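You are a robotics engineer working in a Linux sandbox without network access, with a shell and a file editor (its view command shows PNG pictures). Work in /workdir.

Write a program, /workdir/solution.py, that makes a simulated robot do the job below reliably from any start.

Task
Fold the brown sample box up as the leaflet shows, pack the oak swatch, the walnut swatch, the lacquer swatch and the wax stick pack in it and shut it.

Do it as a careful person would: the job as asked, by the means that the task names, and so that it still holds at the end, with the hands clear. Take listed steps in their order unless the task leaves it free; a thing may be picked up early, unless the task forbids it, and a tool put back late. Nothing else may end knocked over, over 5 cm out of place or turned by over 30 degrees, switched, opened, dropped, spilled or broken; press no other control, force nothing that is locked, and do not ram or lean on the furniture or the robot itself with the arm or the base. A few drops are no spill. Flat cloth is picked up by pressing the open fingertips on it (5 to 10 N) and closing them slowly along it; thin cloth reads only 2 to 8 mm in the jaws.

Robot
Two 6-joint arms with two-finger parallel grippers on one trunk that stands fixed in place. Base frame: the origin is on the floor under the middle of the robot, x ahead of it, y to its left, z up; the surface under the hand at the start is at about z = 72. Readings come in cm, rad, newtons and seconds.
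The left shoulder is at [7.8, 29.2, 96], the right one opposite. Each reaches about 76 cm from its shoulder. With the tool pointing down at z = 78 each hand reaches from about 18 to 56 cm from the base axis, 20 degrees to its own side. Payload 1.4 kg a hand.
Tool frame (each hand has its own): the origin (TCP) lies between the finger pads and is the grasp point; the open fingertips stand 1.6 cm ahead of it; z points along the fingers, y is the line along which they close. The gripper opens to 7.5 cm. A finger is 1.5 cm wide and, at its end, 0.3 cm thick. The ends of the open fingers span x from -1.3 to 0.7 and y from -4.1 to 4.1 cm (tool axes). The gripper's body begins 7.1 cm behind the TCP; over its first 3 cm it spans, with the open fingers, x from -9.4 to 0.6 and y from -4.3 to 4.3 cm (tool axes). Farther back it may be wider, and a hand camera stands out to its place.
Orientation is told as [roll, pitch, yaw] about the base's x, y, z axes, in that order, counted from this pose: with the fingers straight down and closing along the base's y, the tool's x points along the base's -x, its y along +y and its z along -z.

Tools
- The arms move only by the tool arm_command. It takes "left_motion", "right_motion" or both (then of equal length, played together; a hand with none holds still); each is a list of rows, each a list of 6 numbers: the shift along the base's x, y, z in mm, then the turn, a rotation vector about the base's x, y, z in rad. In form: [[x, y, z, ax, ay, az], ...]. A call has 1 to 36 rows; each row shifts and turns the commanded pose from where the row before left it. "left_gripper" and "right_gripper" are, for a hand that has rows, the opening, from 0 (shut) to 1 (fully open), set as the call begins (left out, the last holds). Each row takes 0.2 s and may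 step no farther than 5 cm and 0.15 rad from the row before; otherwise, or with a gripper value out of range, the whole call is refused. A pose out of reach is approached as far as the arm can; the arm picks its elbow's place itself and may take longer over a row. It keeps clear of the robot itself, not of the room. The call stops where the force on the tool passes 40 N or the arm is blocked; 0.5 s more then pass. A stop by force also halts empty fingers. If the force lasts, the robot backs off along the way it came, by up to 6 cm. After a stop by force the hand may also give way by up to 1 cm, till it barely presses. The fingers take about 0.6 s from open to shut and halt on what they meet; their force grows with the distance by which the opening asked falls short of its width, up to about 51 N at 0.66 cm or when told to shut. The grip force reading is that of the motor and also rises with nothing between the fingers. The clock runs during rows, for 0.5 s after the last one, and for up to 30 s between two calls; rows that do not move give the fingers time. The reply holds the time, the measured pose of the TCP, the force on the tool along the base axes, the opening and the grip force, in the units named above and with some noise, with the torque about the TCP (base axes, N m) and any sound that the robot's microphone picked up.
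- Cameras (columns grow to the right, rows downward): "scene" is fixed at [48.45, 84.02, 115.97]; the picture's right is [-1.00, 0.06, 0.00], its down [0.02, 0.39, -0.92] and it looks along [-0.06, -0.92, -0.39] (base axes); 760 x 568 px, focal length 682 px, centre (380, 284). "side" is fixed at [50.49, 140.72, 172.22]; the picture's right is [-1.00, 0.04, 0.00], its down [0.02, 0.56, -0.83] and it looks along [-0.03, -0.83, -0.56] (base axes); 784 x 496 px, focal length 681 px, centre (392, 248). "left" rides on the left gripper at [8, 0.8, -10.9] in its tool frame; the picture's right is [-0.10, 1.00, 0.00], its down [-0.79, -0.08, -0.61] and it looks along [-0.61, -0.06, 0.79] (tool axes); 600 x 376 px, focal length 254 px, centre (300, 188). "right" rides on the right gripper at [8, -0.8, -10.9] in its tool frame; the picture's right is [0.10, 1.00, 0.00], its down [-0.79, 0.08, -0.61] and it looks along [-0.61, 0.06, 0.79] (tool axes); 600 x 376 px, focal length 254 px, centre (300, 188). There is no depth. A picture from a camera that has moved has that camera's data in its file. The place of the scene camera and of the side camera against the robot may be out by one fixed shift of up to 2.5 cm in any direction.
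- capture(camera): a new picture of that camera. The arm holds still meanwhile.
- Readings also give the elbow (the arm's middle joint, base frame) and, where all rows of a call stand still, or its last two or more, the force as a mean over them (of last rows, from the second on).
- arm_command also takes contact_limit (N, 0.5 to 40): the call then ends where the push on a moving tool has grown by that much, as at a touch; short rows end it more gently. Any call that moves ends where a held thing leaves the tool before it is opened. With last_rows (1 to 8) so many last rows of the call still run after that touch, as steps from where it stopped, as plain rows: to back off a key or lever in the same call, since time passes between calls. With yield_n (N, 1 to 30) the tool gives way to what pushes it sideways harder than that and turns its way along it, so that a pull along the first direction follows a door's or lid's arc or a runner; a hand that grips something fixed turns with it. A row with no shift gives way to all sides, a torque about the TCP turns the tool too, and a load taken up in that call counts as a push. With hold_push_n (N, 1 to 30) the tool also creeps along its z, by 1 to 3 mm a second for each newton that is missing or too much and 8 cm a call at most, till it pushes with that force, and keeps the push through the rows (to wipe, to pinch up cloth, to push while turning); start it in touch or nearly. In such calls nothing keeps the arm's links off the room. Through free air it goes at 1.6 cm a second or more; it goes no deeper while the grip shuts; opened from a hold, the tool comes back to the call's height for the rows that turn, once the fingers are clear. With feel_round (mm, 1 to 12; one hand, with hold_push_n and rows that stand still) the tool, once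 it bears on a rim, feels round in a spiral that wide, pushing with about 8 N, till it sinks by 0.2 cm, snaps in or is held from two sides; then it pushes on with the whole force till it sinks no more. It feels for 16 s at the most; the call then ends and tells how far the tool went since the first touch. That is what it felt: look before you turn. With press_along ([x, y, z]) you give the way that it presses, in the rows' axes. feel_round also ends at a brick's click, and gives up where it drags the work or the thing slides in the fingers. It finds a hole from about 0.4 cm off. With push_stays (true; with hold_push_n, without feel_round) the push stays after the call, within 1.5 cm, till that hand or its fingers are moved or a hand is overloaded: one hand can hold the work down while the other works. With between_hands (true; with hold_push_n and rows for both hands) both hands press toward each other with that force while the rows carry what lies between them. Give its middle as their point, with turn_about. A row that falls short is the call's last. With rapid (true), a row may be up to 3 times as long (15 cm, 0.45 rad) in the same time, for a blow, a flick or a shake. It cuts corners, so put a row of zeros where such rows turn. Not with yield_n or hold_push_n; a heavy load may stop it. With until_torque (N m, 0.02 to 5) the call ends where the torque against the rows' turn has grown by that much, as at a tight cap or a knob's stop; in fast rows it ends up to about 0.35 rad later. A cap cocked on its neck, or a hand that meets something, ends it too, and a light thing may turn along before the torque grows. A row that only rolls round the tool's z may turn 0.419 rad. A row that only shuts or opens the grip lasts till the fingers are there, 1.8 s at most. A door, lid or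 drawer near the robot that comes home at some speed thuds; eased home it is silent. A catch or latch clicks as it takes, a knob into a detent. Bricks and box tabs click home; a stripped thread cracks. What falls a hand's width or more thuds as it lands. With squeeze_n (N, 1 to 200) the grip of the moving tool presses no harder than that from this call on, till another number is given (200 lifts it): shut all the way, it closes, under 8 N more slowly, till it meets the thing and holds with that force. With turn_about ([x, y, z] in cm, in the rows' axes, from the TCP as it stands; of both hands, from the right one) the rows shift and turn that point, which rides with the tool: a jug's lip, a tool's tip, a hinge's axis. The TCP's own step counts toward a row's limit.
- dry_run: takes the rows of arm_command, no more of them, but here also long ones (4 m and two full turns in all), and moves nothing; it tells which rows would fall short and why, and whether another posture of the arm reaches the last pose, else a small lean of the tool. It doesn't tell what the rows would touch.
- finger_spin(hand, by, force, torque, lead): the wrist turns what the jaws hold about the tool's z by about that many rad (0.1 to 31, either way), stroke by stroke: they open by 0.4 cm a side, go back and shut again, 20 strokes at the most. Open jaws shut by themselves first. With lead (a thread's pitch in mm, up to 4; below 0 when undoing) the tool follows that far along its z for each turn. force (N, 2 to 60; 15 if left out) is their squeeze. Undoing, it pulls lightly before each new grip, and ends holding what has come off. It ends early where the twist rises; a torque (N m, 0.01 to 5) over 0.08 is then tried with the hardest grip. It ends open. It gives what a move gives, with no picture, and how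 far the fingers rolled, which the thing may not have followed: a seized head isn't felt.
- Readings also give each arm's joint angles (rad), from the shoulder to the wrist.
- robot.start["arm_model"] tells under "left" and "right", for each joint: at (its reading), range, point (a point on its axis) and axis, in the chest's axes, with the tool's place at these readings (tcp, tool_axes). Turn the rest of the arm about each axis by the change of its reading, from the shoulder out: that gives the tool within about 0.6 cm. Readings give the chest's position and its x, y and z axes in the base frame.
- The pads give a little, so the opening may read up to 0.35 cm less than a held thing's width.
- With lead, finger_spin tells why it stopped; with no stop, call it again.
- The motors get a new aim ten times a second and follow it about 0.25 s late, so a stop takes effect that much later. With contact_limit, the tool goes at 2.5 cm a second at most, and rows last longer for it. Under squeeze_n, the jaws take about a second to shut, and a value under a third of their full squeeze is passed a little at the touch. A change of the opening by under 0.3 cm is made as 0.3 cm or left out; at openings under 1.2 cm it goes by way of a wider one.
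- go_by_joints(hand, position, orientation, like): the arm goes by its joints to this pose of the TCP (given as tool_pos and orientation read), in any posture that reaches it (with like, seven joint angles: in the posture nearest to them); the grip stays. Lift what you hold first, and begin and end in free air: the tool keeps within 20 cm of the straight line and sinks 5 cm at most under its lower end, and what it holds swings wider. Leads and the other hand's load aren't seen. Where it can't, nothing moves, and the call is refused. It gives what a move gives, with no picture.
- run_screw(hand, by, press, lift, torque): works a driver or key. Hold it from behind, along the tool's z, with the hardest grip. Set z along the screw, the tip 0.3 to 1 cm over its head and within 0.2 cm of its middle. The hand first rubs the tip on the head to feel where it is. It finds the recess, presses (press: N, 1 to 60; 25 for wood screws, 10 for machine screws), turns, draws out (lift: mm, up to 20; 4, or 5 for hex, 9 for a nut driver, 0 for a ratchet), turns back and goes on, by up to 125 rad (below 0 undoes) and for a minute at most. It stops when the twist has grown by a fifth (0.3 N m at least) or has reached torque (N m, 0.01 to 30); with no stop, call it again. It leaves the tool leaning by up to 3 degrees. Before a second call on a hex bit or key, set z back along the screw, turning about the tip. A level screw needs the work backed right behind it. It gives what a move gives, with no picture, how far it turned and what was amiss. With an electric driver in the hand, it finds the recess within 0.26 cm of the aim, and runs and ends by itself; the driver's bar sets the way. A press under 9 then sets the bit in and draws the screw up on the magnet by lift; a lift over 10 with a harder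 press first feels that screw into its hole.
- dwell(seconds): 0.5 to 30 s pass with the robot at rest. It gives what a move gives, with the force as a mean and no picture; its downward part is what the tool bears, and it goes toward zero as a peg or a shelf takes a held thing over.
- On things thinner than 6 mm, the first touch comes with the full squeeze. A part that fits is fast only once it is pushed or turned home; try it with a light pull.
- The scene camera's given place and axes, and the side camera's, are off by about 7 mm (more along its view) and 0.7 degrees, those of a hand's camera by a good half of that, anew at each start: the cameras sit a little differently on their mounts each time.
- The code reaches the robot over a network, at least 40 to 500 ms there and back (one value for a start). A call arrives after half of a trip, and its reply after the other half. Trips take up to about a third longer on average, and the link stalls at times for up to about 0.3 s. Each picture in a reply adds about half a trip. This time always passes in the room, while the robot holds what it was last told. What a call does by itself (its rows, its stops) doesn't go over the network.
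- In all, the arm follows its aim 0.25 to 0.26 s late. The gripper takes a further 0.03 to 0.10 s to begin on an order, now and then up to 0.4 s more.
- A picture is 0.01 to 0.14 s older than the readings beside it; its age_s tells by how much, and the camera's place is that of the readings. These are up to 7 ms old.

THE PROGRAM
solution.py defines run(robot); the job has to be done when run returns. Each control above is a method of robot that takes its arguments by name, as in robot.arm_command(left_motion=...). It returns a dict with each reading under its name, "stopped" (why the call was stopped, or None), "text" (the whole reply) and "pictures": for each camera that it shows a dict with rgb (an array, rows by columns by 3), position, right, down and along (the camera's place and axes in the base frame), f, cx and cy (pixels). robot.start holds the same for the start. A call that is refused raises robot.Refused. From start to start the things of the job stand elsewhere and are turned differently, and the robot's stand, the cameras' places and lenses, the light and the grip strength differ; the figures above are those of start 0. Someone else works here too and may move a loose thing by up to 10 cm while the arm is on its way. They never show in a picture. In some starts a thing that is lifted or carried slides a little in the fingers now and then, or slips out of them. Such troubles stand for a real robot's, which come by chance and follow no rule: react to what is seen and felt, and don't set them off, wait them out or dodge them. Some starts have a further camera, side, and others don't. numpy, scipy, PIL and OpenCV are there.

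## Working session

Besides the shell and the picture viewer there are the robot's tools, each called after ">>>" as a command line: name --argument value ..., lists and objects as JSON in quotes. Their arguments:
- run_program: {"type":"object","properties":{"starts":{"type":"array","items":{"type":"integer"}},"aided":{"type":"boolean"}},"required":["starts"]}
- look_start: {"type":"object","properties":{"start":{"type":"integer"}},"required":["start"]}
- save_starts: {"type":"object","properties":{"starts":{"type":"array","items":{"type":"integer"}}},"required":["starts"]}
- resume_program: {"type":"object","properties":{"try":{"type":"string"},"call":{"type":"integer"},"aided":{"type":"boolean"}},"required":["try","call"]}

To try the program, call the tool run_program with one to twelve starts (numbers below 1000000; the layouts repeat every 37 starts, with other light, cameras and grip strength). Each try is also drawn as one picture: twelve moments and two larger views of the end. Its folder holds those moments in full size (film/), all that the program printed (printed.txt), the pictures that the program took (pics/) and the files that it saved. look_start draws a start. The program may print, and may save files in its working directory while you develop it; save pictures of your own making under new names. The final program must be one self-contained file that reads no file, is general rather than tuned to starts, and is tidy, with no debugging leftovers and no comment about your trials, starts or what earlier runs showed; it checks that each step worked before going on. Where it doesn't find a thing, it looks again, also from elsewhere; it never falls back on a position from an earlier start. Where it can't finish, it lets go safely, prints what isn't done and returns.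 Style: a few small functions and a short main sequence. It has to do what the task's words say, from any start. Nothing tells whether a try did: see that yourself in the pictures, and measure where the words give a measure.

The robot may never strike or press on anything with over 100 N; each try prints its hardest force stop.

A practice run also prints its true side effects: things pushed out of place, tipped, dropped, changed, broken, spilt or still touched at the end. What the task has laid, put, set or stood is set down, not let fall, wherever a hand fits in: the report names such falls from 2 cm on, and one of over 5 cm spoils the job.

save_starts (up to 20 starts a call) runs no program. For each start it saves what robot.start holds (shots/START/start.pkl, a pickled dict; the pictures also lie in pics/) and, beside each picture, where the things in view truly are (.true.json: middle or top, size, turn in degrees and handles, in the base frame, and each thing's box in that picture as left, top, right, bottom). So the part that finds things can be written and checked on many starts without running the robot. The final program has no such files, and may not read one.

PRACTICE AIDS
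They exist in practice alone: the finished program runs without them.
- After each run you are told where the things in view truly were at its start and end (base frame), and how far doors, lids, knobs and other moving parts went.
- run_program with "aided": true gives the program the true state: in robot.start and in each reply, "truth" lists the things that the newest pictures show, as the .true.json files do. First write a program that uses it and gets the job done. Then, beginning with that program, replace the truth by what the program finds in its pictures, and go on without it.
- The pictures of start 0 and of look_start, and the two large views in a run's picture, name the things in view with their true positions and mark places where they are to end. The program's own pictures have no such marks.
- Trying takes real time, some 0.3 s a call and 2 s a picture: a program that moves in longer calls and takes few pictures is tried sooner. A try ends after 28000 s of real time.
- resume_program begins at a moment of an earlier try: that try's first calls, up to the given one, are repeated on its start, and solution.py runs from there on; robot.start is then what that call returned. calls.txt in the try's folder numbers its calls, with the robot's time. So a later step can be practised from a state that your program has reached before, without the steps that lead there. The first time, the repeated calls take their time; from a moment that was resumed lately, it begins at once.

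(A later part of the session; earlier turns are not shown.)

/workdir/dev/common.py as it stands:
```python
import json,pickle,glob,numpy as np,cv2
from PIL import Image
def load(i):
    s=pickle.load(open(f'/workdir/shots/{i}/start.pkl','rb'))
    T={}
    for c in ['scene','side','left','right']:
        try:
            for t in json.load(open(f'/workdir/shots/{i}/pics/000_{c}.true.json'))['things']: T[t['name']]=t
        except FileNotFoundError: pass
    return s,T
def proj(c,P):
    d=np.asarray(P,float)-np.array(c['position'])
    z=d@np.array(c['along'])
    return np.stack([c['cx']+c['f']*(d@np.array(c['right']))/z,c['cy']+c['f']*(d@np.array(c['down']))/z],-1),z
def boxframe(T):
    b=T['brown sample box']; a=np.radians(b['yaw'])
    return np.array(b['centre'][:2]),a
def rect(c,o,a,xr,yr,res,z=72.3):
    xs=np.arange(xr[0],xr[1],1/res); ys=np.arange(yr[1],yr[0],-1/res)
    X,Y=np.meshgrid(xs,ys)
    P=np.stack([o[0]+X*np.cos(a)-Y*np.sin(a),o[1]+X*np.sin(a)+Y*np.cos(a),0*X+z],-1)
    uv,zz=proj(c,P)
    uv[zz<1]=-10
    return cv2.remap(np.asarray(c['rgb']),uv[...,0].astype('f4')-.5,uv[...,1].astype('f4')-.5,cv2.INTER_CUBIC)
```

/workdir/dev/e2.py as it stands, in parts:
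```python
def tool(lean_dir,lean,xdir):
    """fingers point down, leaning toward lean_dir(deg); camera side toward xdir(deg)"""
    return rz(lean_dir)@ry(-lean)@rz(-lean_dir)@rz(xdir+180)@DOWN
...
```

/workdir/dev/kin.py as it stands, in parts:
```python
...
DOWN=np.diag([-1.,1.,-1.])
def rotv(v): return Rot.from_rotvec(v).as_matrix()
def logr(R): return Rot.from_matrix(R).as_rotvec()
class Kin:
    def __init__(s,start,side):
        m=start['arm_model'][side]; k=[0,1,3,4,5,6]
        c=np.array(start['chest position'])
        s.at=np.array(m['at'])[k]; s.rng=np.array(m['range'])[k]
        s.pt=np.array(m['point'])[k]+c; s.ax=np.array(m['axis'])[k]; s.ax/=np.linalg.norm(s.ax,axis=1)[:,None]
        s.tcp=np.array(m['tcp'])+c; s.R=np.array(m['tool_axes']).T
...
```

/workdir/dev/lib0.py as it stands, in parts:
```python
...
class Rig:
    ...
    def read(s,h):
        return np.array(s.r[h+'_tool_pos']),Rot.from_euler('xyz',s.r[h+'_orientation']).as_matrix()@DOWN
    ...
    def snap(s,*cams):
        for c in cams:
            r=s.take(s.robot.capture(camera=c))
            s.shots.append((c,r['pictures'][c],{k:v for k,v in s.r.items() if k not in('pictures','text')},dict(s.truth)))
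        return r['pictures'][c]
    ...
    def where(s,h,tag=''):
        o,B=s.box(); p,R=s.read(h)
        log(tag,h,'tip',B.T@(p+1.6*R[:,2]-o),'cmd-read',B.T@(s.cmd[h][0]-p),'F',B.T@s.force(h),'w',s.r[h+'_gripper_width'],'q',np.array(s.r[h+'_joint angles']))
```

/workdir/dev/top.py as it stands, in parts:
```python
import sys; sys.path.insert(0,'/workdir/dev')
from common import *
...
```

View /tmp/m.png

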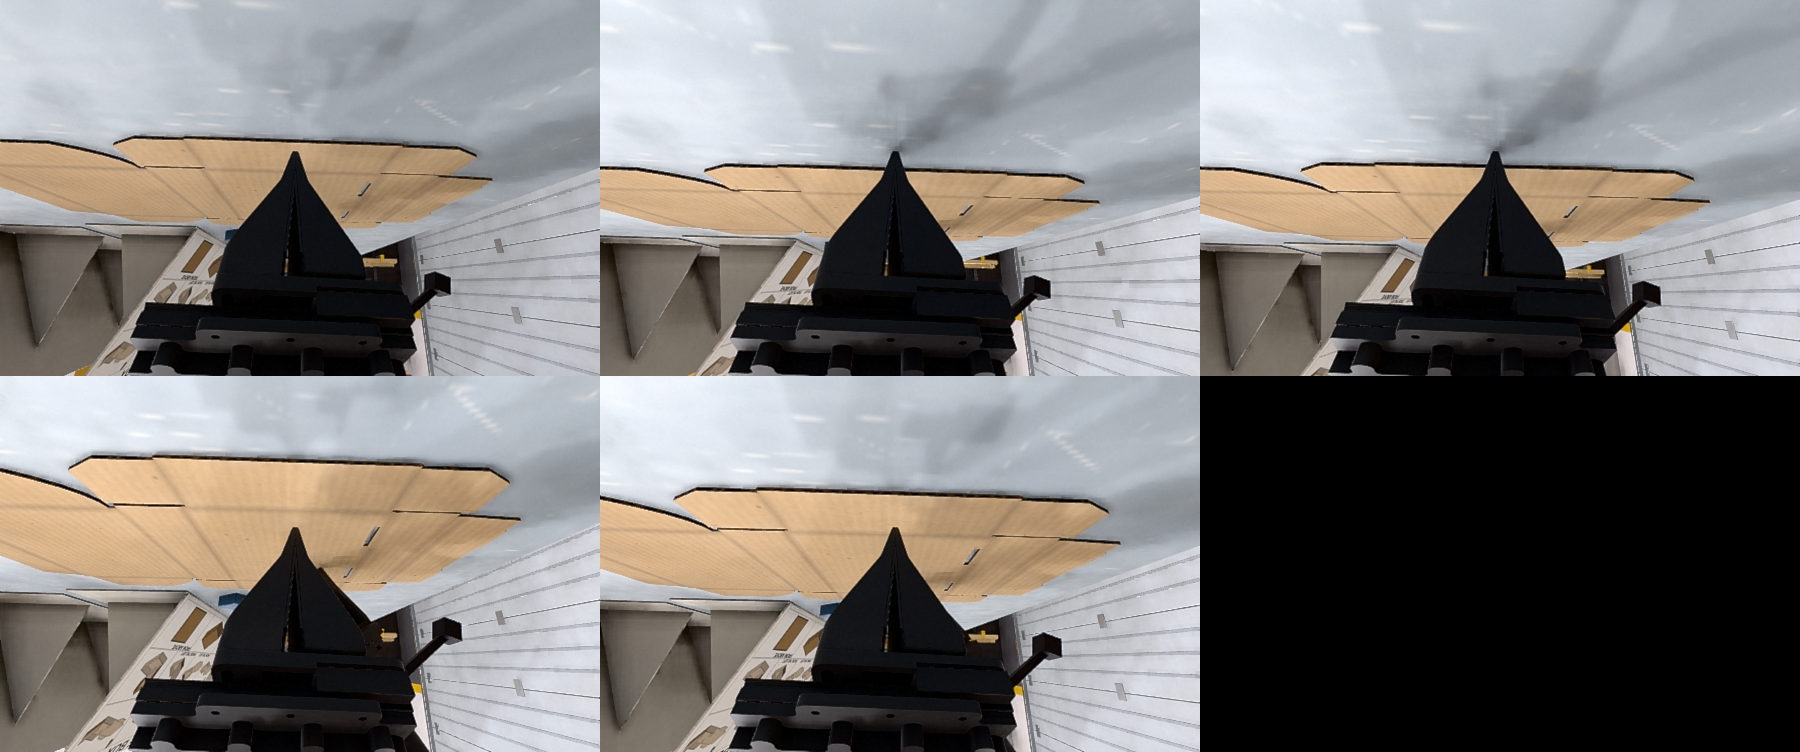

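```bash
cd /workdir
cat > dev/outl.py <<'E'
import sys; sys.path.insert(0,'/workdir/dev')
from common import *
from kin import *
from scipy.ndimage import map_coordinates
H=[(0,-17.7),(8.3,-17.7),(8.3,-13),(8.8,-12.4),(9,-13.5),(12.4,-13.5),(13.35,-11.8),(13.5,-7.3),(13.5,7.3),(13.35,11.3),(12.4,13),(9,13),(8.5,13.1),(10.3,14),(11.6,15.6),(12.4,18),(12.4,25),(8.4,26.3),(8.4,27),(7.8,27),(6.5,31.2),(0,31.2)]
def samples(H):
    O=np.array(H+[(-x,y) for x,y in H[::-1]],float);P=[];N=[]
    for a,b in zip(O,np.roll(O,-1,0)):
        L=np.linalg.norm(b-a)
        if L<1.5: continue
        for t in np.linspace(.4/L,1-.4/L,int(L*2)): P.append(a+t*(b-a)); N.append(np.array([b[1]-a[1],a[0]-b[0]])/L)
    return np.c_[P,np.full(len(P),.3)],np.c_[N,np.zeros(len(P))]
P,N=samples(H)
def fit(c,o,B):
    C=B.T@(np.array(c['position'])-o); R=B.T@np.array([c['right'],c['down'],c['along']]).T
    im=c['rgb'].astype('f4'); rb=im[...,0]-im[...,2]
    dark=cv2.dilate(cv2.morphologyEx((im.max(2)<60).astype('u1'),cv2.MORPH_OPEN,np.ones((6,6))),np.ones((7,7)))
    def pr(P,C,R):
        d=(P-C)@R; return d[:,:2]/d[:,2:]*c['f']+[c['cx'],c['cy']]
    for rad in (24,24,16,16,10,6,4,3,3):
        u=pr(P,C,R); t=pr(P+.1*np.cross([0,0,1],N),C,R)-u; n=np.c_[t[:,1],-t[:,0]]; n/=np.linalg.norm(n,axis=1)[:,None]
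        n*=np.sign(((pr(P+.1*N,C,R)-u)*n).sum(1))[:,None]
        s=np.arange(-rad,rad+.1,.25); X=u[:,None]+s[None,:,None]*n[:,None]-.5
        pf=map_coordinates(rb,[X[...,1],X[...,0]],order=1,cval=np.nan); g=np.nan_to_num(pf[:,:-6]-pf[:,6:])
        k=g.argmax(1); d=s[k+3]; ok=(g.max(1)>15)&(map_coordinates(dark,X[np.arange(len(k)),k+3].T[::-1],order=0,cval=1)==0)
        J=np.stack([((pr(P,C+e[:3]*1e-3,rotv(e[3:]*1e-3)@R)-u)*n).sum(1)*1e3 for e in np.eye(6)],1)
        x=np.zeros(6)
        for _ in range(10):
            w=ok/(1+((d-J@x)/(rad/5))**2)
            x=np.linalg.solve(J.T@(J*w[:,None])+np.diag([1,1,1,100,100,100]),J.T@(w*d))
        C=C+x[:3];R=rotv(x[3:])@R
    return C,R,(ok&(abs(d)<1.5)).sum(),dark
if __name__=='__main__':
    res=36; acc=0;W=0
    X,Y=np.meshgrid(np.arange(0,15,1/res),np.arange(-19,32.5,1/res))
    for i in range(37):
        s,T=load(i); o,a=boxframe(T); o=np.r_[o,72]; B=rotv([0,0,a])
        c=s['pictures']['right']; C,R,n,dark=fit(c,o,B)
        R0=np.array([c['right'],c['down'],c['along']]).T; dR=B@R@R0.T
        tcp=np.array(s['right_tool_pos']); tt=o+B@C+dR@(tcp-c['position'])
        print(i,n,'dTCP',(tt-tcp).round(1),'rot',np.degrees(logr(dR)).round(1),end=' | ' if i%2==0 else '\n')
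        if n<110: continue
        for sg in (1,-1):
            d=(np.stack([sg*X,Y,0*X+.3],-1)-C)@R; uv=(d[...,:2]/d[...,2:]*c['f']+[c['cx']-.5,c['cy']-.5]).astype('f4')
            im=cv2.remap(c['rgb'],uv[...,0],uv[...,1],cv2.INTER_CUBIC).astype('f4'); w=cv2.remap(1-dark,uv[...,0],uv[...,1],cv2.INTER_NEAREST).astype('f4')
            acc=acc+im*w[...,None];W=W+w
    im=np.clip(acc/np.maximum(W,1e-6)[...,None]*1.1,0,255).astype('u1').transpose(1,0,2).copy()
    for y in range(-19,33):
        cv2.putText(im,str(y),((y+19)*res-8,12),0,.4,(255,0,0))
        for x in range(15): cv2.circle(im,((y+19)*res,x*res),1,(255,0,0) if x%5 else (0,0,255),-1)
    Image.fromarray(im).save('/tmp/m.png')
E
python3 dev/outl.py
```

```text
0 196 dTCP [-0.6  0.6 -0.3] rot [ 1.5 -1.4  1.9] | 1 204 dTCP [-0.5 -0.   0.8] rot [-0.9 -0.4 -2.1]
2 206 dTCP [-0.5  0.4 -0.1] rot [-0.7 -0.1 -1. ] | 3 237 dTCP [-0.5 -0.4  0.8] rot [-2.8  2.5 -1.6]
4 208 dTCP [0.1 0.3 1. ] rot [-0.9 -1.3  2.1] | 5 224 dTCP [-0.2 -0.3 -0. ] rot [-1.3 -3.5 -2. ]
6 220 dTCP [-0.   0.3  0.2] rot [ 0.2 -0.7  0.3] | 7 252 dTCP [-0.2  0.2 -0. ] rot [ 1.1 -1.3  2. ]
8 191 dTCP [ 0.2 -0.1 -0.3] rot [-2.5 -0.3  1.2] | 9 230 dTCP [-0.7 -1.   1.1] rot [-2.6  3.4  0.1]
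10 212 dTCP [-1.1 -0.1  0.6] rot [-0.3  0.1 -0.9] | 11 183 dTCP [-0.4  1.3 -0. ] rot [ 0.8 -4.1  0.9]
12 228 dTCP [-0.3 -0.6  0.4] rot [ 0.7  2.3 -0.5] | 13 210 dTCP [0.4 0.2 0.1] rot [-1.3 -3.6  5.4]
14 188 dTCP [0.1 0.1 0.2] rot [ 1.9 -0.9 -1.9] | 15 237 dTCP [-0.4  0.7  0.3] rot [ 2.3 -1.7  2.1]
16 248 dTCP [-0.1  0.9 -0.2] rot [ 0.4 -4.3 -2.6] | 17 197 dTCP [ 0.1 -0.7 -0.2] rot [ 1.1  1.3 -3.4]
18 210 dTCP [-0.4  0.4  0.1] rot [ 0.7 -0.8  5.2] | 19 170 dTCP [ 0.1 -0.1  0.6] rot [-0.9  0.2 -3.2]
20 186 dTCP [ 0.1  0.4 -0.1] rot [-2.2 -3.  -1.8] | 21 147 dTCP [0.  0.3 0.2] rot [ 1.9 -2.7 -0.8]
22 175 dTCP [-0.2 -0.9  0.5] rot [-4.8  1.9  2.6] | 23 215 dTCP [-1.4  0.5  1.4] rot [ 0.5  2.9 -1.8]
24 184 dTCP [ 0.5 -1.4  0.2] rot [-3.3  2.8 -0.6] | 25 202 dTCP [-0.3  0.3  0.6] rot [ 0.9 -2.6  2.3]
26 157 dTCP [-0.  -0.7  0.9] rot [-3.1 -0.  -2.8] | 27 166 dTCP [ 0.3 -0.6 -0.1] rot [ 0.7  2.7 -3.6]
28 181 dTCP [-0.7 -0.3  1. ] rot [-0.7 -0.1 -3.3] | 29 217 dTCP [-0.2  0.1  0.5] rot [-0.7  0.9 -3.2]
30 183 dTCP [-0.2 -0.2  0.3] rot [-0.6 -0.4  0.6] | 31 141 dTCP [-0.8 -1.2  1.4] rot [-0.5 -0.7  1.6]
32 207 dTCP [0.  0.1 0.3] rot [-1.  -1.9  1.2] | 33 204 dTCP [ 0.4 -0.1  0.3] rot [-0.5 -0.4 -2.1]
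34 191 dTCP [0.  0.5 0.5] rot [ 1.4 -1.4 -4.3] | 35 212 dTCP [ 0.1  0.2 -0.1] rot [-0.9 -1.9 -3.7]
36 222 dTCP [-0.7  0.8  0.4] rot [ 2.3 -3.2  1.7] | 
```

View /tmp/m.png

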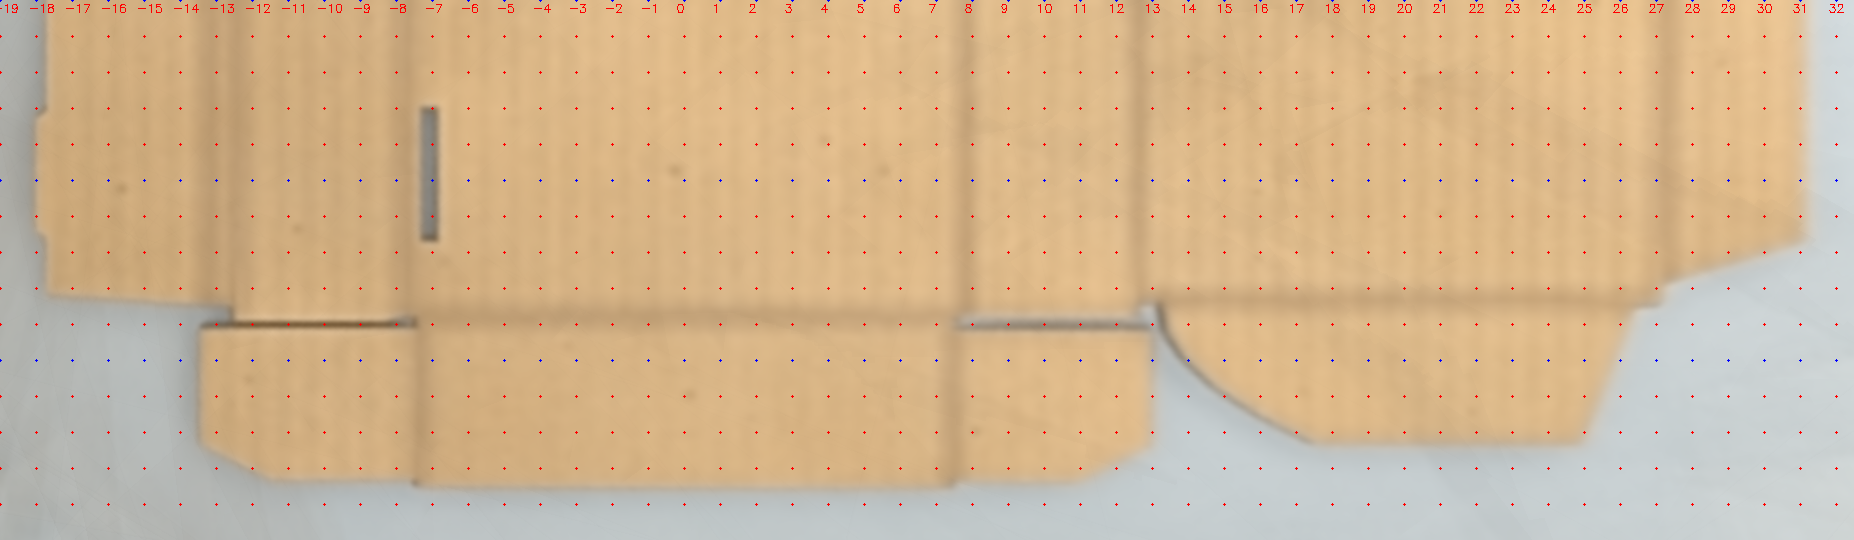

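```bash
cd /workdir; cat > /tmp/a.py <<'E'
import sys; sys.path.insert(0,'dev')
from common import *
from kin import *
from scipy.ndimage import map_coordinates
import collections
acc=collections.defaultdict(list)
for i in range(37):
  s,T=load(i); o,a=boxframe(T)
  ax=T['brown sample box front wall']['axis'] if 'brown sample box front wall' in T else None
  R=np.array([[np.cos(a),np.sin(a)],[-np.sin(a),np.cos(a)]])
  for n,t in T.items():
    if 'pivot' in t: acc[n[17:]].append(np.r_[R@(t['pivot'][:2]-o),R@(t['centre'][:2]-o)])
for n,v in acc.items(): print(n,len(v),np.mean(v,0).round(2))
ims=[]
for i in range(8):
  s,T=load(i)
  for h in ('left','right'):
    c=s['pictures'][h]; p=np.array(s[h+'_tool_pos']);R=Rot.from_euler('xyz',s[h+'_orientation']).as_matrix()@DOWN
    if i<2: print(h,c['f'],(R.T@(c['position']-p)).round(2),(R.T@np.array([c['right'],c['down'],c['along']]).T).T.round(3).tolist())
    uv,_=proj(c,[p+R@[.6,y,1.6] for y in(-3.75,3.75)])
    row=[]
    for u in uv:
        x,y=u.astype(int); m=cv2.resize(c['rgb'][y-20:y+30,x-20:x+20],None,fx=3,fy=3,interpolation=cv2.INTER_CUBIC); cv2.circle(m,(int((u[0]-x+20)*3),int((u[1]-y+20)*3)),2,(255,0,0),-1); row.append(m)
    ims.append(np.hstack(row))
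Image.fromarray(np.vstack([np.hstack(ims[0::2]),np.hstack(ims[1::2])])).save('/tmp/m.png')
print([load(i)[0]['pictures']['right']['f'] for i in range(12)])
E
python3 /tmp/a.py
```

```text
front wall 37 [  0.    -7.67   0.   -10.03]
wall top 35 [ 1.000e-02 -1.235e+01  1.000e-02 -1.272e+01]
inner wall 32 [ 0.000e+00 -1.304e+01 -1.000e-02 -1.536e+01]
right front ear 34 [ 11.09  -7.33  11.01 -10.24]
left front ear 35 [-11.07  -7.32 -11.   -10.23]
right side 36 [ 8.660e+00 -1.000e-02  1.102e+01 -1.000e-02]
left side 36 [ -8.64  -0.   -11.    -0.  ]
back wall 36 [1.000e-02 7.660e+00 1.000e-02 1.003e+01]
right back ear 34 [11.09  7.32 10.99  9.97]
left back ear 30 [-11.06   7.33 -10.99   9.98]
right lid wing 10 [ 8.16 19.56  9.95 19.85]
lid 8 [-1.000e-02  1.239e+01 -3.000e-02  1.952e+01]
left lid wing 3 [-8.15 19.51 -9.94 19.85]
lid flap 1 [-0.21 26.64 -0.17 28.57]
left 254.2 [  8.04   0.82 -10.93] [[-0.098, 0.995, 0.002], [-0.787, -0.076, -0.612], [-0.609, -0.061, 0.791]]
right 254.2 [  8.    -0.76 -10.83] [[0.096, 0.995, 0.0], [-0.787, 0.076, -0.612], [-0.609, 0.059, 0.791]]
left 254.2 [  8.02   0.77 -10.93] [[-0.099, 0.995, 0.002], [-0.786, -0.077, -0.613], [-0.61, -0.062, 0.79]]
right 254.2 [  8.02  -0.79 -10.87] [[0.097, 0.995, 0.0], [-0.786, 0.077, -0.613], [-0.61, 0.059, 0.79]]
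[254.2, 254.2, 254.2, 254.2, 254.2, 254.2, 254.2, 254.2, 254.2, 254.2, 254.2, 254.2]
```

View /tmp/m.png

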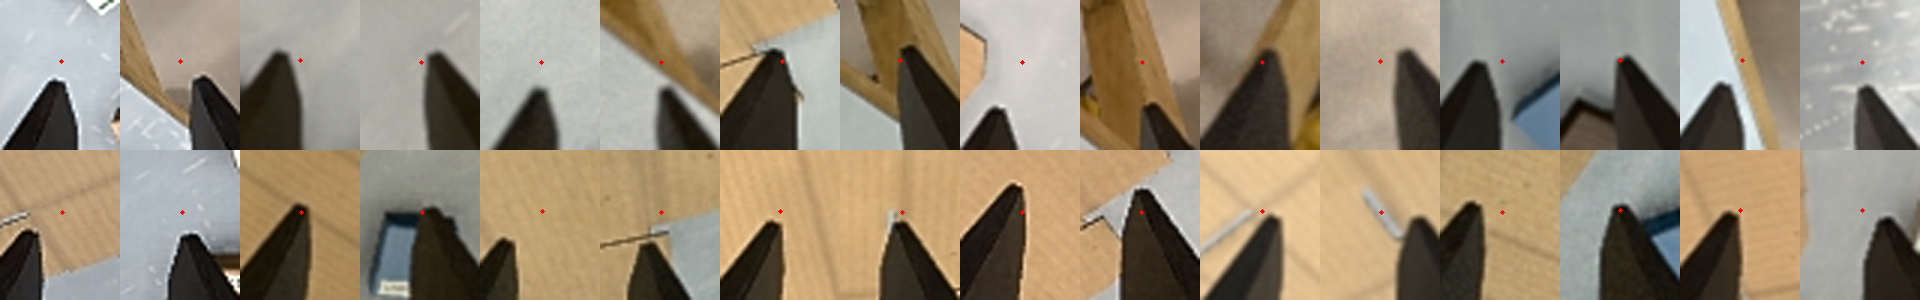

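```bash
cd /workdir; mkdir -p src; cat > src/a_base.py <<'E'
import cv2
import numpy as np
from scipy.ndimage import map_coordinates
from scipy.spatial.transform import Rotation

HANDS = ("left", "right")
DOWN = np.diag([-1.0, 1.0, -1.0])
UP = np.array([0.0, 0.0, 1.0])
TIP = 1.6
CARD = 0.3


def vec(*values):
    return np.array(values, float)


def unit(v):
    return v / np.maximum(np.linalg.norm(v, axis=-1, keepdims=True), 1e-9)


def rot(v):
    angle = float(np.sqrt(v[0] ** 2 + v[1] ** 2 + v[2] ** 2))
    if angle < 1e-12:
        return np.eye(3)
    k = np.array([[0, -v[2], v[1]], [v[2], 0, -v[0]], [-v[1], v[0], 0]]) / angle
    return np.eye(3) + np.sin(angle) * k + (1 - np.cos(angle)) * k @ k


def rotvec(matrix):
    return Rotation.from_matrix(matrix).as_rotvec()


def turn_z(degrees):
    return rot([0, 0, np.radians(degrees)])


def heading(degrees):
    return vec(np.cos(np.radians(degrees)), np.sin(np.radians(degrees)), 0)


def wrap(degrees, period=360):
    return (degrees + period / 2) % period - period / 2


E
cat > src/b_model.py <<'E'
# ---- The box: panels in the flat blank's frame (cm; x to its right, y to the lid) ----

def mirrored(half):
    return half + [(-x, y) for x, y in half[::-1]]


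def make_panels():
    """name: (parent, point on the hinge, outward direction, outline)."""
    panels = {
        "floor": (None, (0, 0), (0, 1), mirrored([(8.65, -7.66), (8.65, 7.66)])),
        "front": ("floor", (0, -7.66), (0, -1), mirrored([(8.75, -12.36), (8.75, -7.66)])),
        "top": ("front", (0, -12.36), (0, -1), mirrored([(8.35, -13.04), (8.35, -12.36)])),
        "inner": ("top", (0, -13.04), (0, -1), mirrored([
            (3.0, -17.55), (3.15, -17.85), (6.3, -17.85), (6.45, -17.55), (8.02, -17.55), (8.35, -13.04)])),
        "back": ("floor", (0, 7.66), (0, 1), mirrored([(8.5, 7.66), (8.5, 12.38)])),
        "lid": ("back", (0, 12.38), (0, 1), mirrored([(8.15, 12.38), (8.15, 26.65)])),
        "tuck": ("lid", (0, 26.65), (0, 1), mirrored([(7.75, 26.65), (6.55, 30.6)]))}
    for tag, s in (("R", 1), ("L", -1)):
        for name, parent, point, out, outline in (
                ("side", "floor", (8.65, 0), (1, 0), [(8.65, -7.33), (13.35, -7.33), (13.35, 7.33), (8.65, 7.33)]),
                ("fear", "side" + tag, (11, -7.33), (0, -1),
                 [(8.95, -13.3), (12.05, -13.3), (13.17, -11.4), (13.17, -7.33), (8.95, -7.33)]),
                ("bear", "side" + tag, (11, 7.33), (0, 1),
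                 [(8.95, 7.33), (13.17, 7.33), (13.17, 10.85), (12.05, 12.75), (8.95, 12.75)]),
                ("wing", "lid", (8.15, 19.5), (1, 0),
                 [(8.15, 13.0), (9.15, 13.3), (10.1, 14.05), (11.1, 15.35), (12.08, 17.05), (12.08, 24.5), (8.15, 25.95)])):
            panels[name + tag] = (parent, (s * point[0], point[1]), (s * out[0], out[1]),
                                  [(s * x, y) for x, y in outline][::s])
    return {name: (parent, vec(*point, CARD / 2), vec(*out, 0), np.array(outline, float))
            for name, (parent, point, out, outline) in panels.items()}


PANELS = make_panels()
NAMES = list(PANELS)
HINGES = NAMES[1:]
SLOTS = [np.array([(s * 2.9, -7.28), (s * 2.9, -6.76), (s * 6.6, -6.76), (s * 6.6, -7.28)][::s]) for s in (1, -1)]


def panel_frames(angles):
    """Each panel's turn and shift in the box frame, for hinge angles in degrees."""
    frames = {"floor": (np.eye(3), np.zeros(3))}
    for name in HINGES:
        parent, point, out, _ = PANELS[name]
        turn, shift = frames[parent]
        fold = rot(vec(out[1], -out[0], 0) * np.radians(angles[name]))
        frames[name] = (turn @ fold, shift + turn @ (point - fold @ point))
    return frames


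def inside(outline, points):
    x, y = points[..., 0, None], points[..., 1, None]
    a, b = outline, np.roll(outline, -1, 0)
    rise = np.where(a[:, 1] == b[:, 1], 1e-9, b[:, 1] - a[:, 1])
    crossed = ((a[:, 1] > y) != (b[:, 1] > y)) & (x < a[:, 0] + (y - a[:, 1]) * (b[:, 0] - a[:, 0]) / rise)
    return crossed.sum(-1) % 2 == 1


def make_rim():
    """Points along all panel edges: panel, place, outward normal, and whether the edge is a cut."""
    rim = []
    loops = [(i, PANELS[name][3]) for i, name in enumerate(NAMES)] + [(0, slot) for slot in SLOTS]
    for index, outline in loops:
        for a, b in zip(outline, np.roll(outline, -1, 0)):
            length = np.linalg.norm(b - a)
            if length < 0.9:
                continue
            normal = vec(b[1] - a[1], a[0] - b[0]) / length
            for t in np.linspace(0.35 / length, 1 - 0.35 / length, int(length * 2)):
                point = a + t * (b - a)
                joined = any(inside(p[3], point + 0.05 * normal) for i, p in enumerate(PANELS.values()) if i != index)
                rim.append((index, *point, CARD / 2, *normal, 0, not joined))
    rim = np.array(rim)
    return rim[:, 0].astype(int), rim[:, 1:4], rim[:, 4:7], rim[:, 7] > 0


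RIM_PANEL, RIM_POINT, RIM_NORMAL, RIM_CUT = make_rim()


def card_depths(frames, eye, points):
    """For each panel, where the rays from the eye through the points meet it (1 is at the point)."""
    depths = np.full((len(NAMES), len(points)), np.inf)
    for i, name in enumerate(NAMES):
        turn, shift = frames[name]
        start, ray = (eye - shift) @ turn, (points - eye) @ turn
        face = CARD if start[2] > CARD / 2 else 0.0
        t = (face - start[2]) / np.where(ray[:, 2] == 0, 1e-9, ray[:, 2])
        spot = start + t[:, None] * ray
        hit = (t > 0) & inside(PANELS[name][3], spot)
        if i == 0:
            hit &= ~(inside(SLOTS[0], spot) | inside(SLOTS[1], spot))
        depths[i, hit] = t[hit]
    return depths


def visible_edges(angles, eye):
    """Places where, seen from the eye, brown card borders on a dark cut edge or on the background.

    Returns the panels, the points, the edges' directions, and directions that lead off the brown.
    """
    frames = panel_frames(angles)
    turns = np.array([frames[name][0] for name in NAMES])[RIM_PANEL]
    shifts = np.array([frames[name][1] for name in NAMES])[RIM_PANEL]
    middle = np.einsum("nij,nj->ni", turns, RIM_POINT) + shifts
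    out = np.einsum("nij,nj->ni", turns, RIM_NORMAL)
    along = np.cross(turns[:, :, 2], out)
    view = unit(eye - middle)
    facing = (view * turns[:, :, 2]).sum(1)
    face = turns[:, :, 2] * np.sign(facing)[:, None]
    across = unit(np.cross(along, view))
    across *= np.sign((across * out).sum(1))[:, None]
    near, far = middle + face * CARD / 2, middle - face * CARD / 2
    reach = np.linalg.norm(eye - middle, axis=1)
    cut_shows = RIM_CUT & (CARD * (view * out).sum(1) / reach > 0.004)
    near = np.where(RIM_CUT[:, None], near, middle + across * CARD / 2)
    outer = np.where(cut_shows[:, None], far, near)
    own = RIM_PANEL[None] == np.arange(len(NAMES))[:, None]
    depths = np.where(own, np.inf, card_depths(frames, eye, near - across * 0.1)).min(0)
    shown = depths > 1 - 0.25 / reach
    behind = np.where(own & (RIM_PANEL > 0), np.inf, card_depths(frames, eye, outer + across * 0.1)).min(0)
    first = shown & (np.abs(facing) > 0.1) & (cut_shows | np.isinf(behind))
    second = shown & cut_shows & np.isfinite(behind) & (behind > 1)
    return (np.r_[RIM_PANEL[first], RIM_PANEL[second]], np.r_[near[first], far[second]],
            np.r_[along[first], along[second]], np.r_[across[first], -across[second]])


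def carried_by(hinge):
    """Which panels turn with a hinge."""
    moved = {hinge}
    for name in HINGES:
        if PANELS[name][0] in moved:
            moved.add(name)
    return np.array([name in moved for name in NAMES])


CARRIED = {hinge: carried_by(hinge) for hinge in HINGES}


E
cat > src/c_view.py <<'E'
# ---- Pictures ----

class View:
    """One picture with its camera; eye and axes are in whatever frame the caller sets."""

    def __init__(self, picture):
        self.rgb = np.asarray(picture["rgb"])
        self.eye = vec(*picture["position"])
        u, _, v = np.linalg.svd(np.array([picture["right"], picture["down"], picture["along"]]).T)
        self.axes = u @ v
        self.f, self.centre = picture["f"], vec(picture["cx"], picture["cy"])
        colour = self.rgb.astype(np.float32)
        self.brown = cv2.GaussianBlur(colour[..., 0] - colour[..., 2], (0, 0), 0.6)
        self.level = max(float(np.percentile(self.brown, 97)), 25.0)
        bright = colour.max(2)
        dark = (bright < 0.42 * np.percentile(bright, 90)) & (self.brown < 0.22 * self.level)
        thick = cv2.morphologyEx(dark.astype(np.uint8), cv2.MORPH_OPEN, np.ones((9, 9)))
        self.masked = cv2.dilate(thick, np.ones((9, 9)))

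    def pixels(self, points):
        local = (points - self.eye) @ self.axes
        return local[..., :2] / np.maximum(local[..., 2:], 0.5) * self.f + self.centre

    def rays(self, pixels):
        flat = (np.asarray(pixels, float) - self.centre) / self.f
        return np.concatenate([flat, np.ones_like(flat[..., :1])], -1) @ self.axes.T

    def on_plane(self, pixels, z):
        rays = self.rays(pixels)
        return self.eye + rays * ((z - self.eye[2]) / rays[..., 2])[..., None]

    def shift(self, step, about):
        turn = rot(step[3:])
        self.eye, self.axes = about + turn @ (self.eye - about) + step[:3], turn @ self.axes


def sample(image, pixels, order=1, outside=0.0):
    return map_coordinates(image, [pixels[..., 1] - 0.5, pixels[..., 0] - 0.5], order=order, cval=outside)


def edge_profiles(view, angles, radius):
    """How strongly brown ends at each offset across each edge that the model predicts."""
    panel, points, along, across = visible_edges(angles, view.eye)
    at = view.pixels(points)
    tangent = unit(view.pixels(points + 0.05 * along) - at)
    normal = np.c_[tangent[:, 1], -tangent[:, 0]]
    normal *= np.sign(((view.pixels(points + 0.05 * across) - at) * normal).sum(1))[:, None]
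    keep = (sample(view.masked, at, 0, 1) == 0) & ((points - view.eye) @ view.axes[:, 2] > 2)
    panel, points, at, normal, tangent = panel[keep], points[keep], at[keep], normal[keep], tangent[keep]
    offsets = np.arange(-radius - 1, radius + 1.01, 0.5)
    line = at[:, None] + offsets[None, :, None] * normal[:, None]
    values = sum(sample(view.brown, line + k * tangent[:, None]) for k in (-1.5, 0, 1.5)) / 3
    drop = (values[:, :-4] - values[:, 4:]) / view.level
    drop *= sample(view.masked, line[:, 2:-2], 0, 1) == 0
    return panel, points, at, normal, offsets[2:-2], np.clip(drop, 0, None)


def match_edges(view, angles, radius):
    panel, points, at, normal, offsets, drop = edge_profiles(view, angles, radius)
    score = np.minimum(drop, 0.3 + 0.3 * drop) * (1 - 0.5 * (offsets / (radius + 0.5)) ** 2)
    best = score.argmax(1)
    near = np.abs(offsets[None] - offsets[best][:, None]) <= 1.0
    weights = near * drop ** 2 + 1e-9 * near
    return panel, points, at, normal, (weights * offsets).sum(1) / weights.sum(1), drop[np.arange(len(best)), best] > 0.1


def fit_view(view, angles, about, spread, free, radii):
    """Move the view (about a point) and the free hinges until the model's edges lie on the picture's.

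    spread: how far the view may be off (three in cm, three in degrees); free: the same for hinges.
    """
    prior = 1 / np.r_[spread[:3], np.radians(spread[3:]), np.radians(list(free.values()))] ** 2
    total = np.zeros(len(prior))
    for radius in radii:
        panel, points, at, normal, offset, found = match_edges(view, angles, radius)
        if found.sum() < 8:
            break
        frames = panel_frames(angles)
        motions = [np.broadcast_to(-axis, points.shape) for axis in np.eye(3)]
        motions += [-np.cross(axis, points - about - total[:3]) for axis in np.eye(3)]
        for name in free:
            turn, shift = frames[name]
            _, point, out, _ = PANELS[name]
            motions.append(np.cross(turn @ vec(out[1], -out[0], 0), points - turn @ point - shift) * CARRIED[name][panel, None])
        jacobian = np.stack([((view.pixels(points + 1e-4 * m) - at) * normal).sum(1) * 1e4 for m in motions], 1)
        step, noise = np.zeros(len(prior)), max(radius / 4, 0.8)
        for scale in (3, 2, 1.5, 1, 1, 1):
            weight = found / (1 + ((offset - jacobian @ step) / (scale * noise)) ** 2) / (2 * noise) ** 2
            step = np.linalg.solve(jacobian.T @ (jacobian * weight[:, None]) + np.diag(prior),
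                                   jacobian.T @ (weight * offset) - prior * total)
        view.shift(step[:6], about + total[:3])
        for name, change in zip(free, step[6:]):
            angles[name] += np.degrees(change)
        total += step
    panel, _, _, _, offset, found = match_edges(view, angles, 4)
    good = found & (np.abs(offset) < 1.6)
    return {name: (int(good[panel == i].sum()), int((panel == i).sum())) for i, name in enumerate(NAMES)}


def finger_tips(pictures):
    """Pixels of the two open fingertips, from pictures with different backgrounds."""
    bright = np.max([np.asarray(p["rgb"]).max(2) for p in pictures], 0).astype(np.float32)
    tips = []
    for column, lean in ((230, -1), (370, 1)):
        patch = cv2.resize(bright[130:220, column - 45:column + 45], None, fx=4, fy=4, interpolation=cv2.INTER_LINEAR)
        seed = (330, 180 + lean * 60)
        finger = np.median(patch[seed[0] - 10:seed[0] + 10, seed[1] - 10:seed[1] + 10])
        dark = (patch < 0.55 * finger + 0.45 * np.percentile(patch[:200], 50)).astype(np.uint8)
        _, labels = cv2.connectedComponents(cv2.morphologyEx(dark, cv2.MORPH_OPEN, cv2.getStructuringElement(cv2.MORPH_ELLIPSE, (15, 15))))
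        rows, columns = np.nonzero(labels == labels[seed])
        top = rows.min()
        tips.append((column - 45 + (columns[rows < top + 10].mean() + 0.5) / 4, 130 + top / 4))
    return np.array(tips)


E
cat > dev/dbg.py <<'E'
import sys; sys.path.insert(0,'/workdir/dev')
from common import *
import glob
for f in sorted(glob.glob('/workdir/src/[a-y]_*.py')): exec(compile(open(f).read(),f,'exec'))
def draw(v,angles,sc=1):
    im=cv2.resize(v.rgb,None,fx=sc,fy=sc,interpolation=cv2.INTER_CUBIC)
    panel,points,at,normal,off,found=match_edges(v,angles,4)
    for a,o,f in zip(at,off,found): cv2.circle(im,(int(a[0]*sc),int(a[1]*sc)),1,(0,255,0) if f and abs(o)<1.6 else (255,0,0),-1)
    return im
def grid(ims,cols,fn='/tmp/m.png'):
    h=max(i.shape[0] for i in ims);w=max(i.shape[1] for i in ims)
    W=np.zeros((h*((len(ims)+cols-1)//cols),w*cols,3),'u1')
    for k,i in enumerate(ims): W[h*(k//cols):h*(k//cols)+i.shape[0],w*(k%cols):w*(k%cols)+i.shape[1]]=i
    Image.fromarray(W).save(fn)
def readpose(r,h): return vec(*r[h+'_tool_pos']),Rotation.from_euler('xyz',r[h+'_orientation']).as_matrix()@DOWN
np.set_printoptions(precision=2,suppress=True,linewidth=200)
E
cat > /tmp/a.py <<'E'
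exec(open('dev/dbg.py').read())
import time
for h in HANDS:
    A=[]
    for i in range(37):
        s,T=load(i); c=s['pictures'][h]; t=finger_tips([c]); v=View(c); p,R=readpose(s,h)
        A.append(t.ravel())
    A=np.array(A); m=np.median(A,0); ok=(abs(A-m)<20).all(1); print(h,ok.sum(),A[ok].mean(0),A[ok].std(0),np.std(A[ok,2]-A[ok,0]),np.std(A[ok,3]-A[ok,1]))
    v.eye=R.T@(v.eye-p); v.axes=R.T@v.axes; print(v.on_plane(A[ok].mean(0).reshape(2,2),1.6))
ims=[]
for i in range(0,37):
    s,T=load(i); o,a=boxframe(T); o=np.r_[o,72]; B=rot([0,0,a])
    v=View(s['pictures']['right']); v.eye=B.T@(v.eye-o); v.axes=B.T@v.axes; ang=dict.fromkeys(HINGES,0.)
    p=B.T@(s['right_tool_pos']-o); rel=(p-v.eye)@v.axes; t0=time.time()
    q=fit_view(v,ang,p,[1,1,1,4,4,4],{},(24,24,16,10,6,4,3))
    print(i,np.sum(list(q.values()),0),(B@(v.eye+v.axes@rel-p)).round(1),end=' | ')
    if i in (0,13): ims.append(draw(v,ang,1.5))
print(time.time()-t0)
grid(ims,2)
E
python3 /tmp/a.py
```

```text
left 37 [231.78 164.27 370.   152.66] [3.99 4.52 4.79 4.66] 4.463043921860282 1.2102330305823903
[[ 0.41 -3.93  1.6 ]
 [ 0.42  4.04  1.6 ]]
right 36 [230.3  150.76 370.33 162.96] [4.63 4.11 5.59 3.93] 4.809082642214133 0.7402595369860259
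[[ 0.64 -3.94  1.6 ]
 [ 0.62  4.03  1.6 ]]
0 [304 304] [-0.1  0.6 -0.9] | 1 [304 339] [-0.  -0.1  0.3] | 2 [314 333] [-0.3  0.3 -0.5] | 3 [331 337] [-0.1 -0.6  0.3] | 4 [344 350] [0.4 0.3 0.6] | 5 [319 339] [ 0.3 -0.3 -0.2] | 6 [340 341] [ 0.3  0.4 -0.3] | 7 [376 382] [ 0.1 -0.  -0.5] | 8 [266 269] [ 0.5 -0.2 -0.8] | 9 [330 356] [-0.2 -0.9  0.7] | 10 [315 317] [-0.5 -0.1  0.3] | 11 [261 276] [-0.1  1.1 -0.5] | 12 [321 349] [ 0.3 -0.5 -0. ] | 13 [328 333] [ 0.7 -0.1 -0.3] | 14 [264 264] [ 0.5  0.2 -0.4] | 15 [309 340] [ 0.   0.5 -0.1] | 16 [348 368] [ 0.4  0.7 -0.7] | 17 [308 308] [ 0.5 -0.6 -0.5] | 18 [319 343] [ 0.   0.4 -0.3] | 19 [239 239] [ 0.3 -0.1 -0.2] | 20 [272 280] [ 0.4  0.4 -0.5] | 21 [209 210] [ 0.2  0.2 -0.4] | 22 [272 285] [ 0.3 -0.7  0.1] | 23 [312 325] [-0.8  0.5  1. ] | 24 [310 358] [ 0.7 -1.4 -0.3] | 25 [315 317] [-0.   0.3  0.1] | 26 [202 205] [ 0.2 -0.4  0.1] | 27 [273 273] [ 0.7 -0.4 -0.5] | 28 [284 286] [-0.3 -0.1  0.4] | 29 [320 334] [ 0.  -0.1 -0.1] | 30 [304 311] [ 0.1 -0.2 -0.2] | 31 [162 174] [-0.4 -0.2  0.4] | 32 [334 358] [ 0.4 -0.  -0.3] | 33 [324 324] [ 0.6 -0.1 -0.1] | 34 [298 307] [0.4 0.5 0.2] | 35 [320 340] [ 0.6  0.1 -0.3] | 36 [325 338] [-0.2  0.8  0.1] | 0.05248141288757324
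```

View /tmp/m.png

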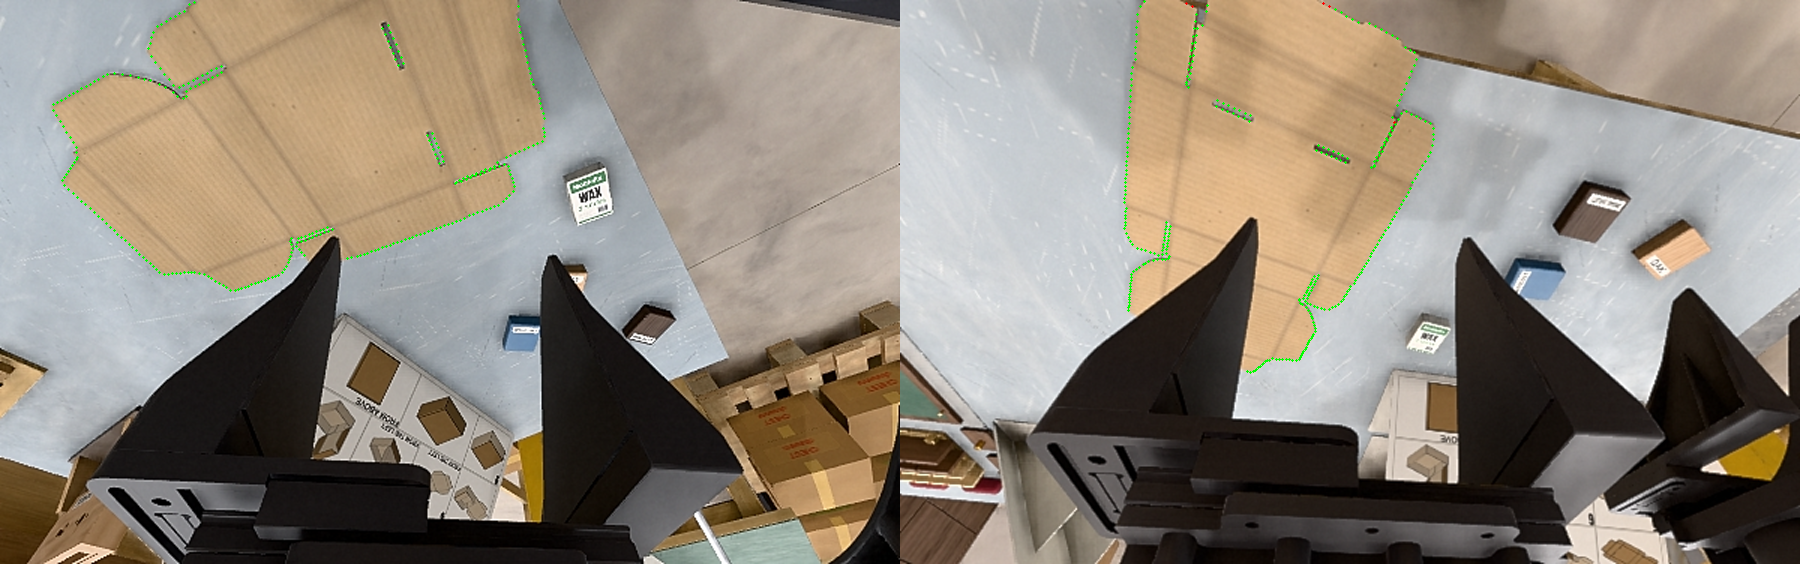

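```bash
cd /workdir
cat >> src/c_view.py <<'E'
def camera_mount(pictures, tool):
    """The hand camera's place and axes in the tool frame, set so that it sees the fingertips where they are."""
    view = View(pictures[0])
    view.eye, view.axes = (view.eye - tool[0]) @ tool[1], tool[1].T @ view.axes
    rays = unit(view.rays(finger_tips(pictures)))
    across = [np.eye(3) - np.outer(ray, ray) for ray in rays]
    tips = [vec(0.5, -3.97, TIP), vec(0.5, 3.97, TIP)]
    eye = np.linalg.solve(sum(across), sum(a @ tip for a, tip in zip(across, tips)))
    return (eye if np.linalg.norm(eye - view.eye) < 1.8 else view.eye), view.axes


E
cat > /tmp/a.py <<'E'
exec(open('dev/dbg.py').read())
s,T=load(34); eye,axes=camera_mount([s['pictures']['right']],readpose(s,'right')); print(eye)
S=pickle.load(open('runs/006_start34/shots.pkl','rb'))
o=vec(45.25,-12.75,72);B=turn_z(-132)
for c,pic,r,tr in [('right',s['pictures']['right'],s,None)]+S:
    if c!='right': continue
    p,R=readpose(r,'right'); p=B.T@(p-o);R=B.T@R
    v=View(pic); v.eye=p+R@eye; v.axes=R@axes; ang=dict.fromkeys(HINGES,0.)
    q=fit_view(v,ang,p,[1,1,1,4,4,4],{},(24,24,16,10,6,4,3))
    Rt=v.axes@axes.T; pt=v.eye-Rt@eye
    print(np.sum(list(q.values()),0),'read tip',p+1.6*R[:,2],'true',pt+1.6*Rt[:,2],'err',pt+1.6*Rt[:,2]-p-1.6*R[:,2],np.degrees(rotvec(Rt@R.T)))
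E
python3 /tmp/a.py
```

```text
[  7.63  -0.42 -11.01]
[298 307] read tip [ 7.46 -5.07 19.47] true [ 7.26 -5.2  19.47] err [-0.2  -0.13  0.  ] [-0.14  1.53 -4.  ]
[264 305] read tip [15.   -0.04  2.12] true [15.04 -0.1   2.44] err [ 0.04 -0.05  0.32] [-1.88  1.47 -2.95]
[236 270] read tip [14.91  0.03 -0.01] true [14.96 -0.09  0.32] err [ 0.05 -0.13  0.32] [-1.81  1.56 -2.99]
[238 268] read tip [14.27 -0.05 -0.04] true [14.39 -0.1   0.29] err [ 0.12 -0.05  0.33] [-1.75  1.43 -3.32]
[262 308] read tip [11.04 -0.26  3.31] true [11.19 -0.36  3.62] err [ 0.15 -0.1   0.31] [-1.94  1.48 -3.07]
[255 297] read tip [11.91 -0.1   1.77] true [12.01 -0.28  2.1 ] err [ 0.09 -0.18  0.32] [-1.89  1.44 -2.83]
```

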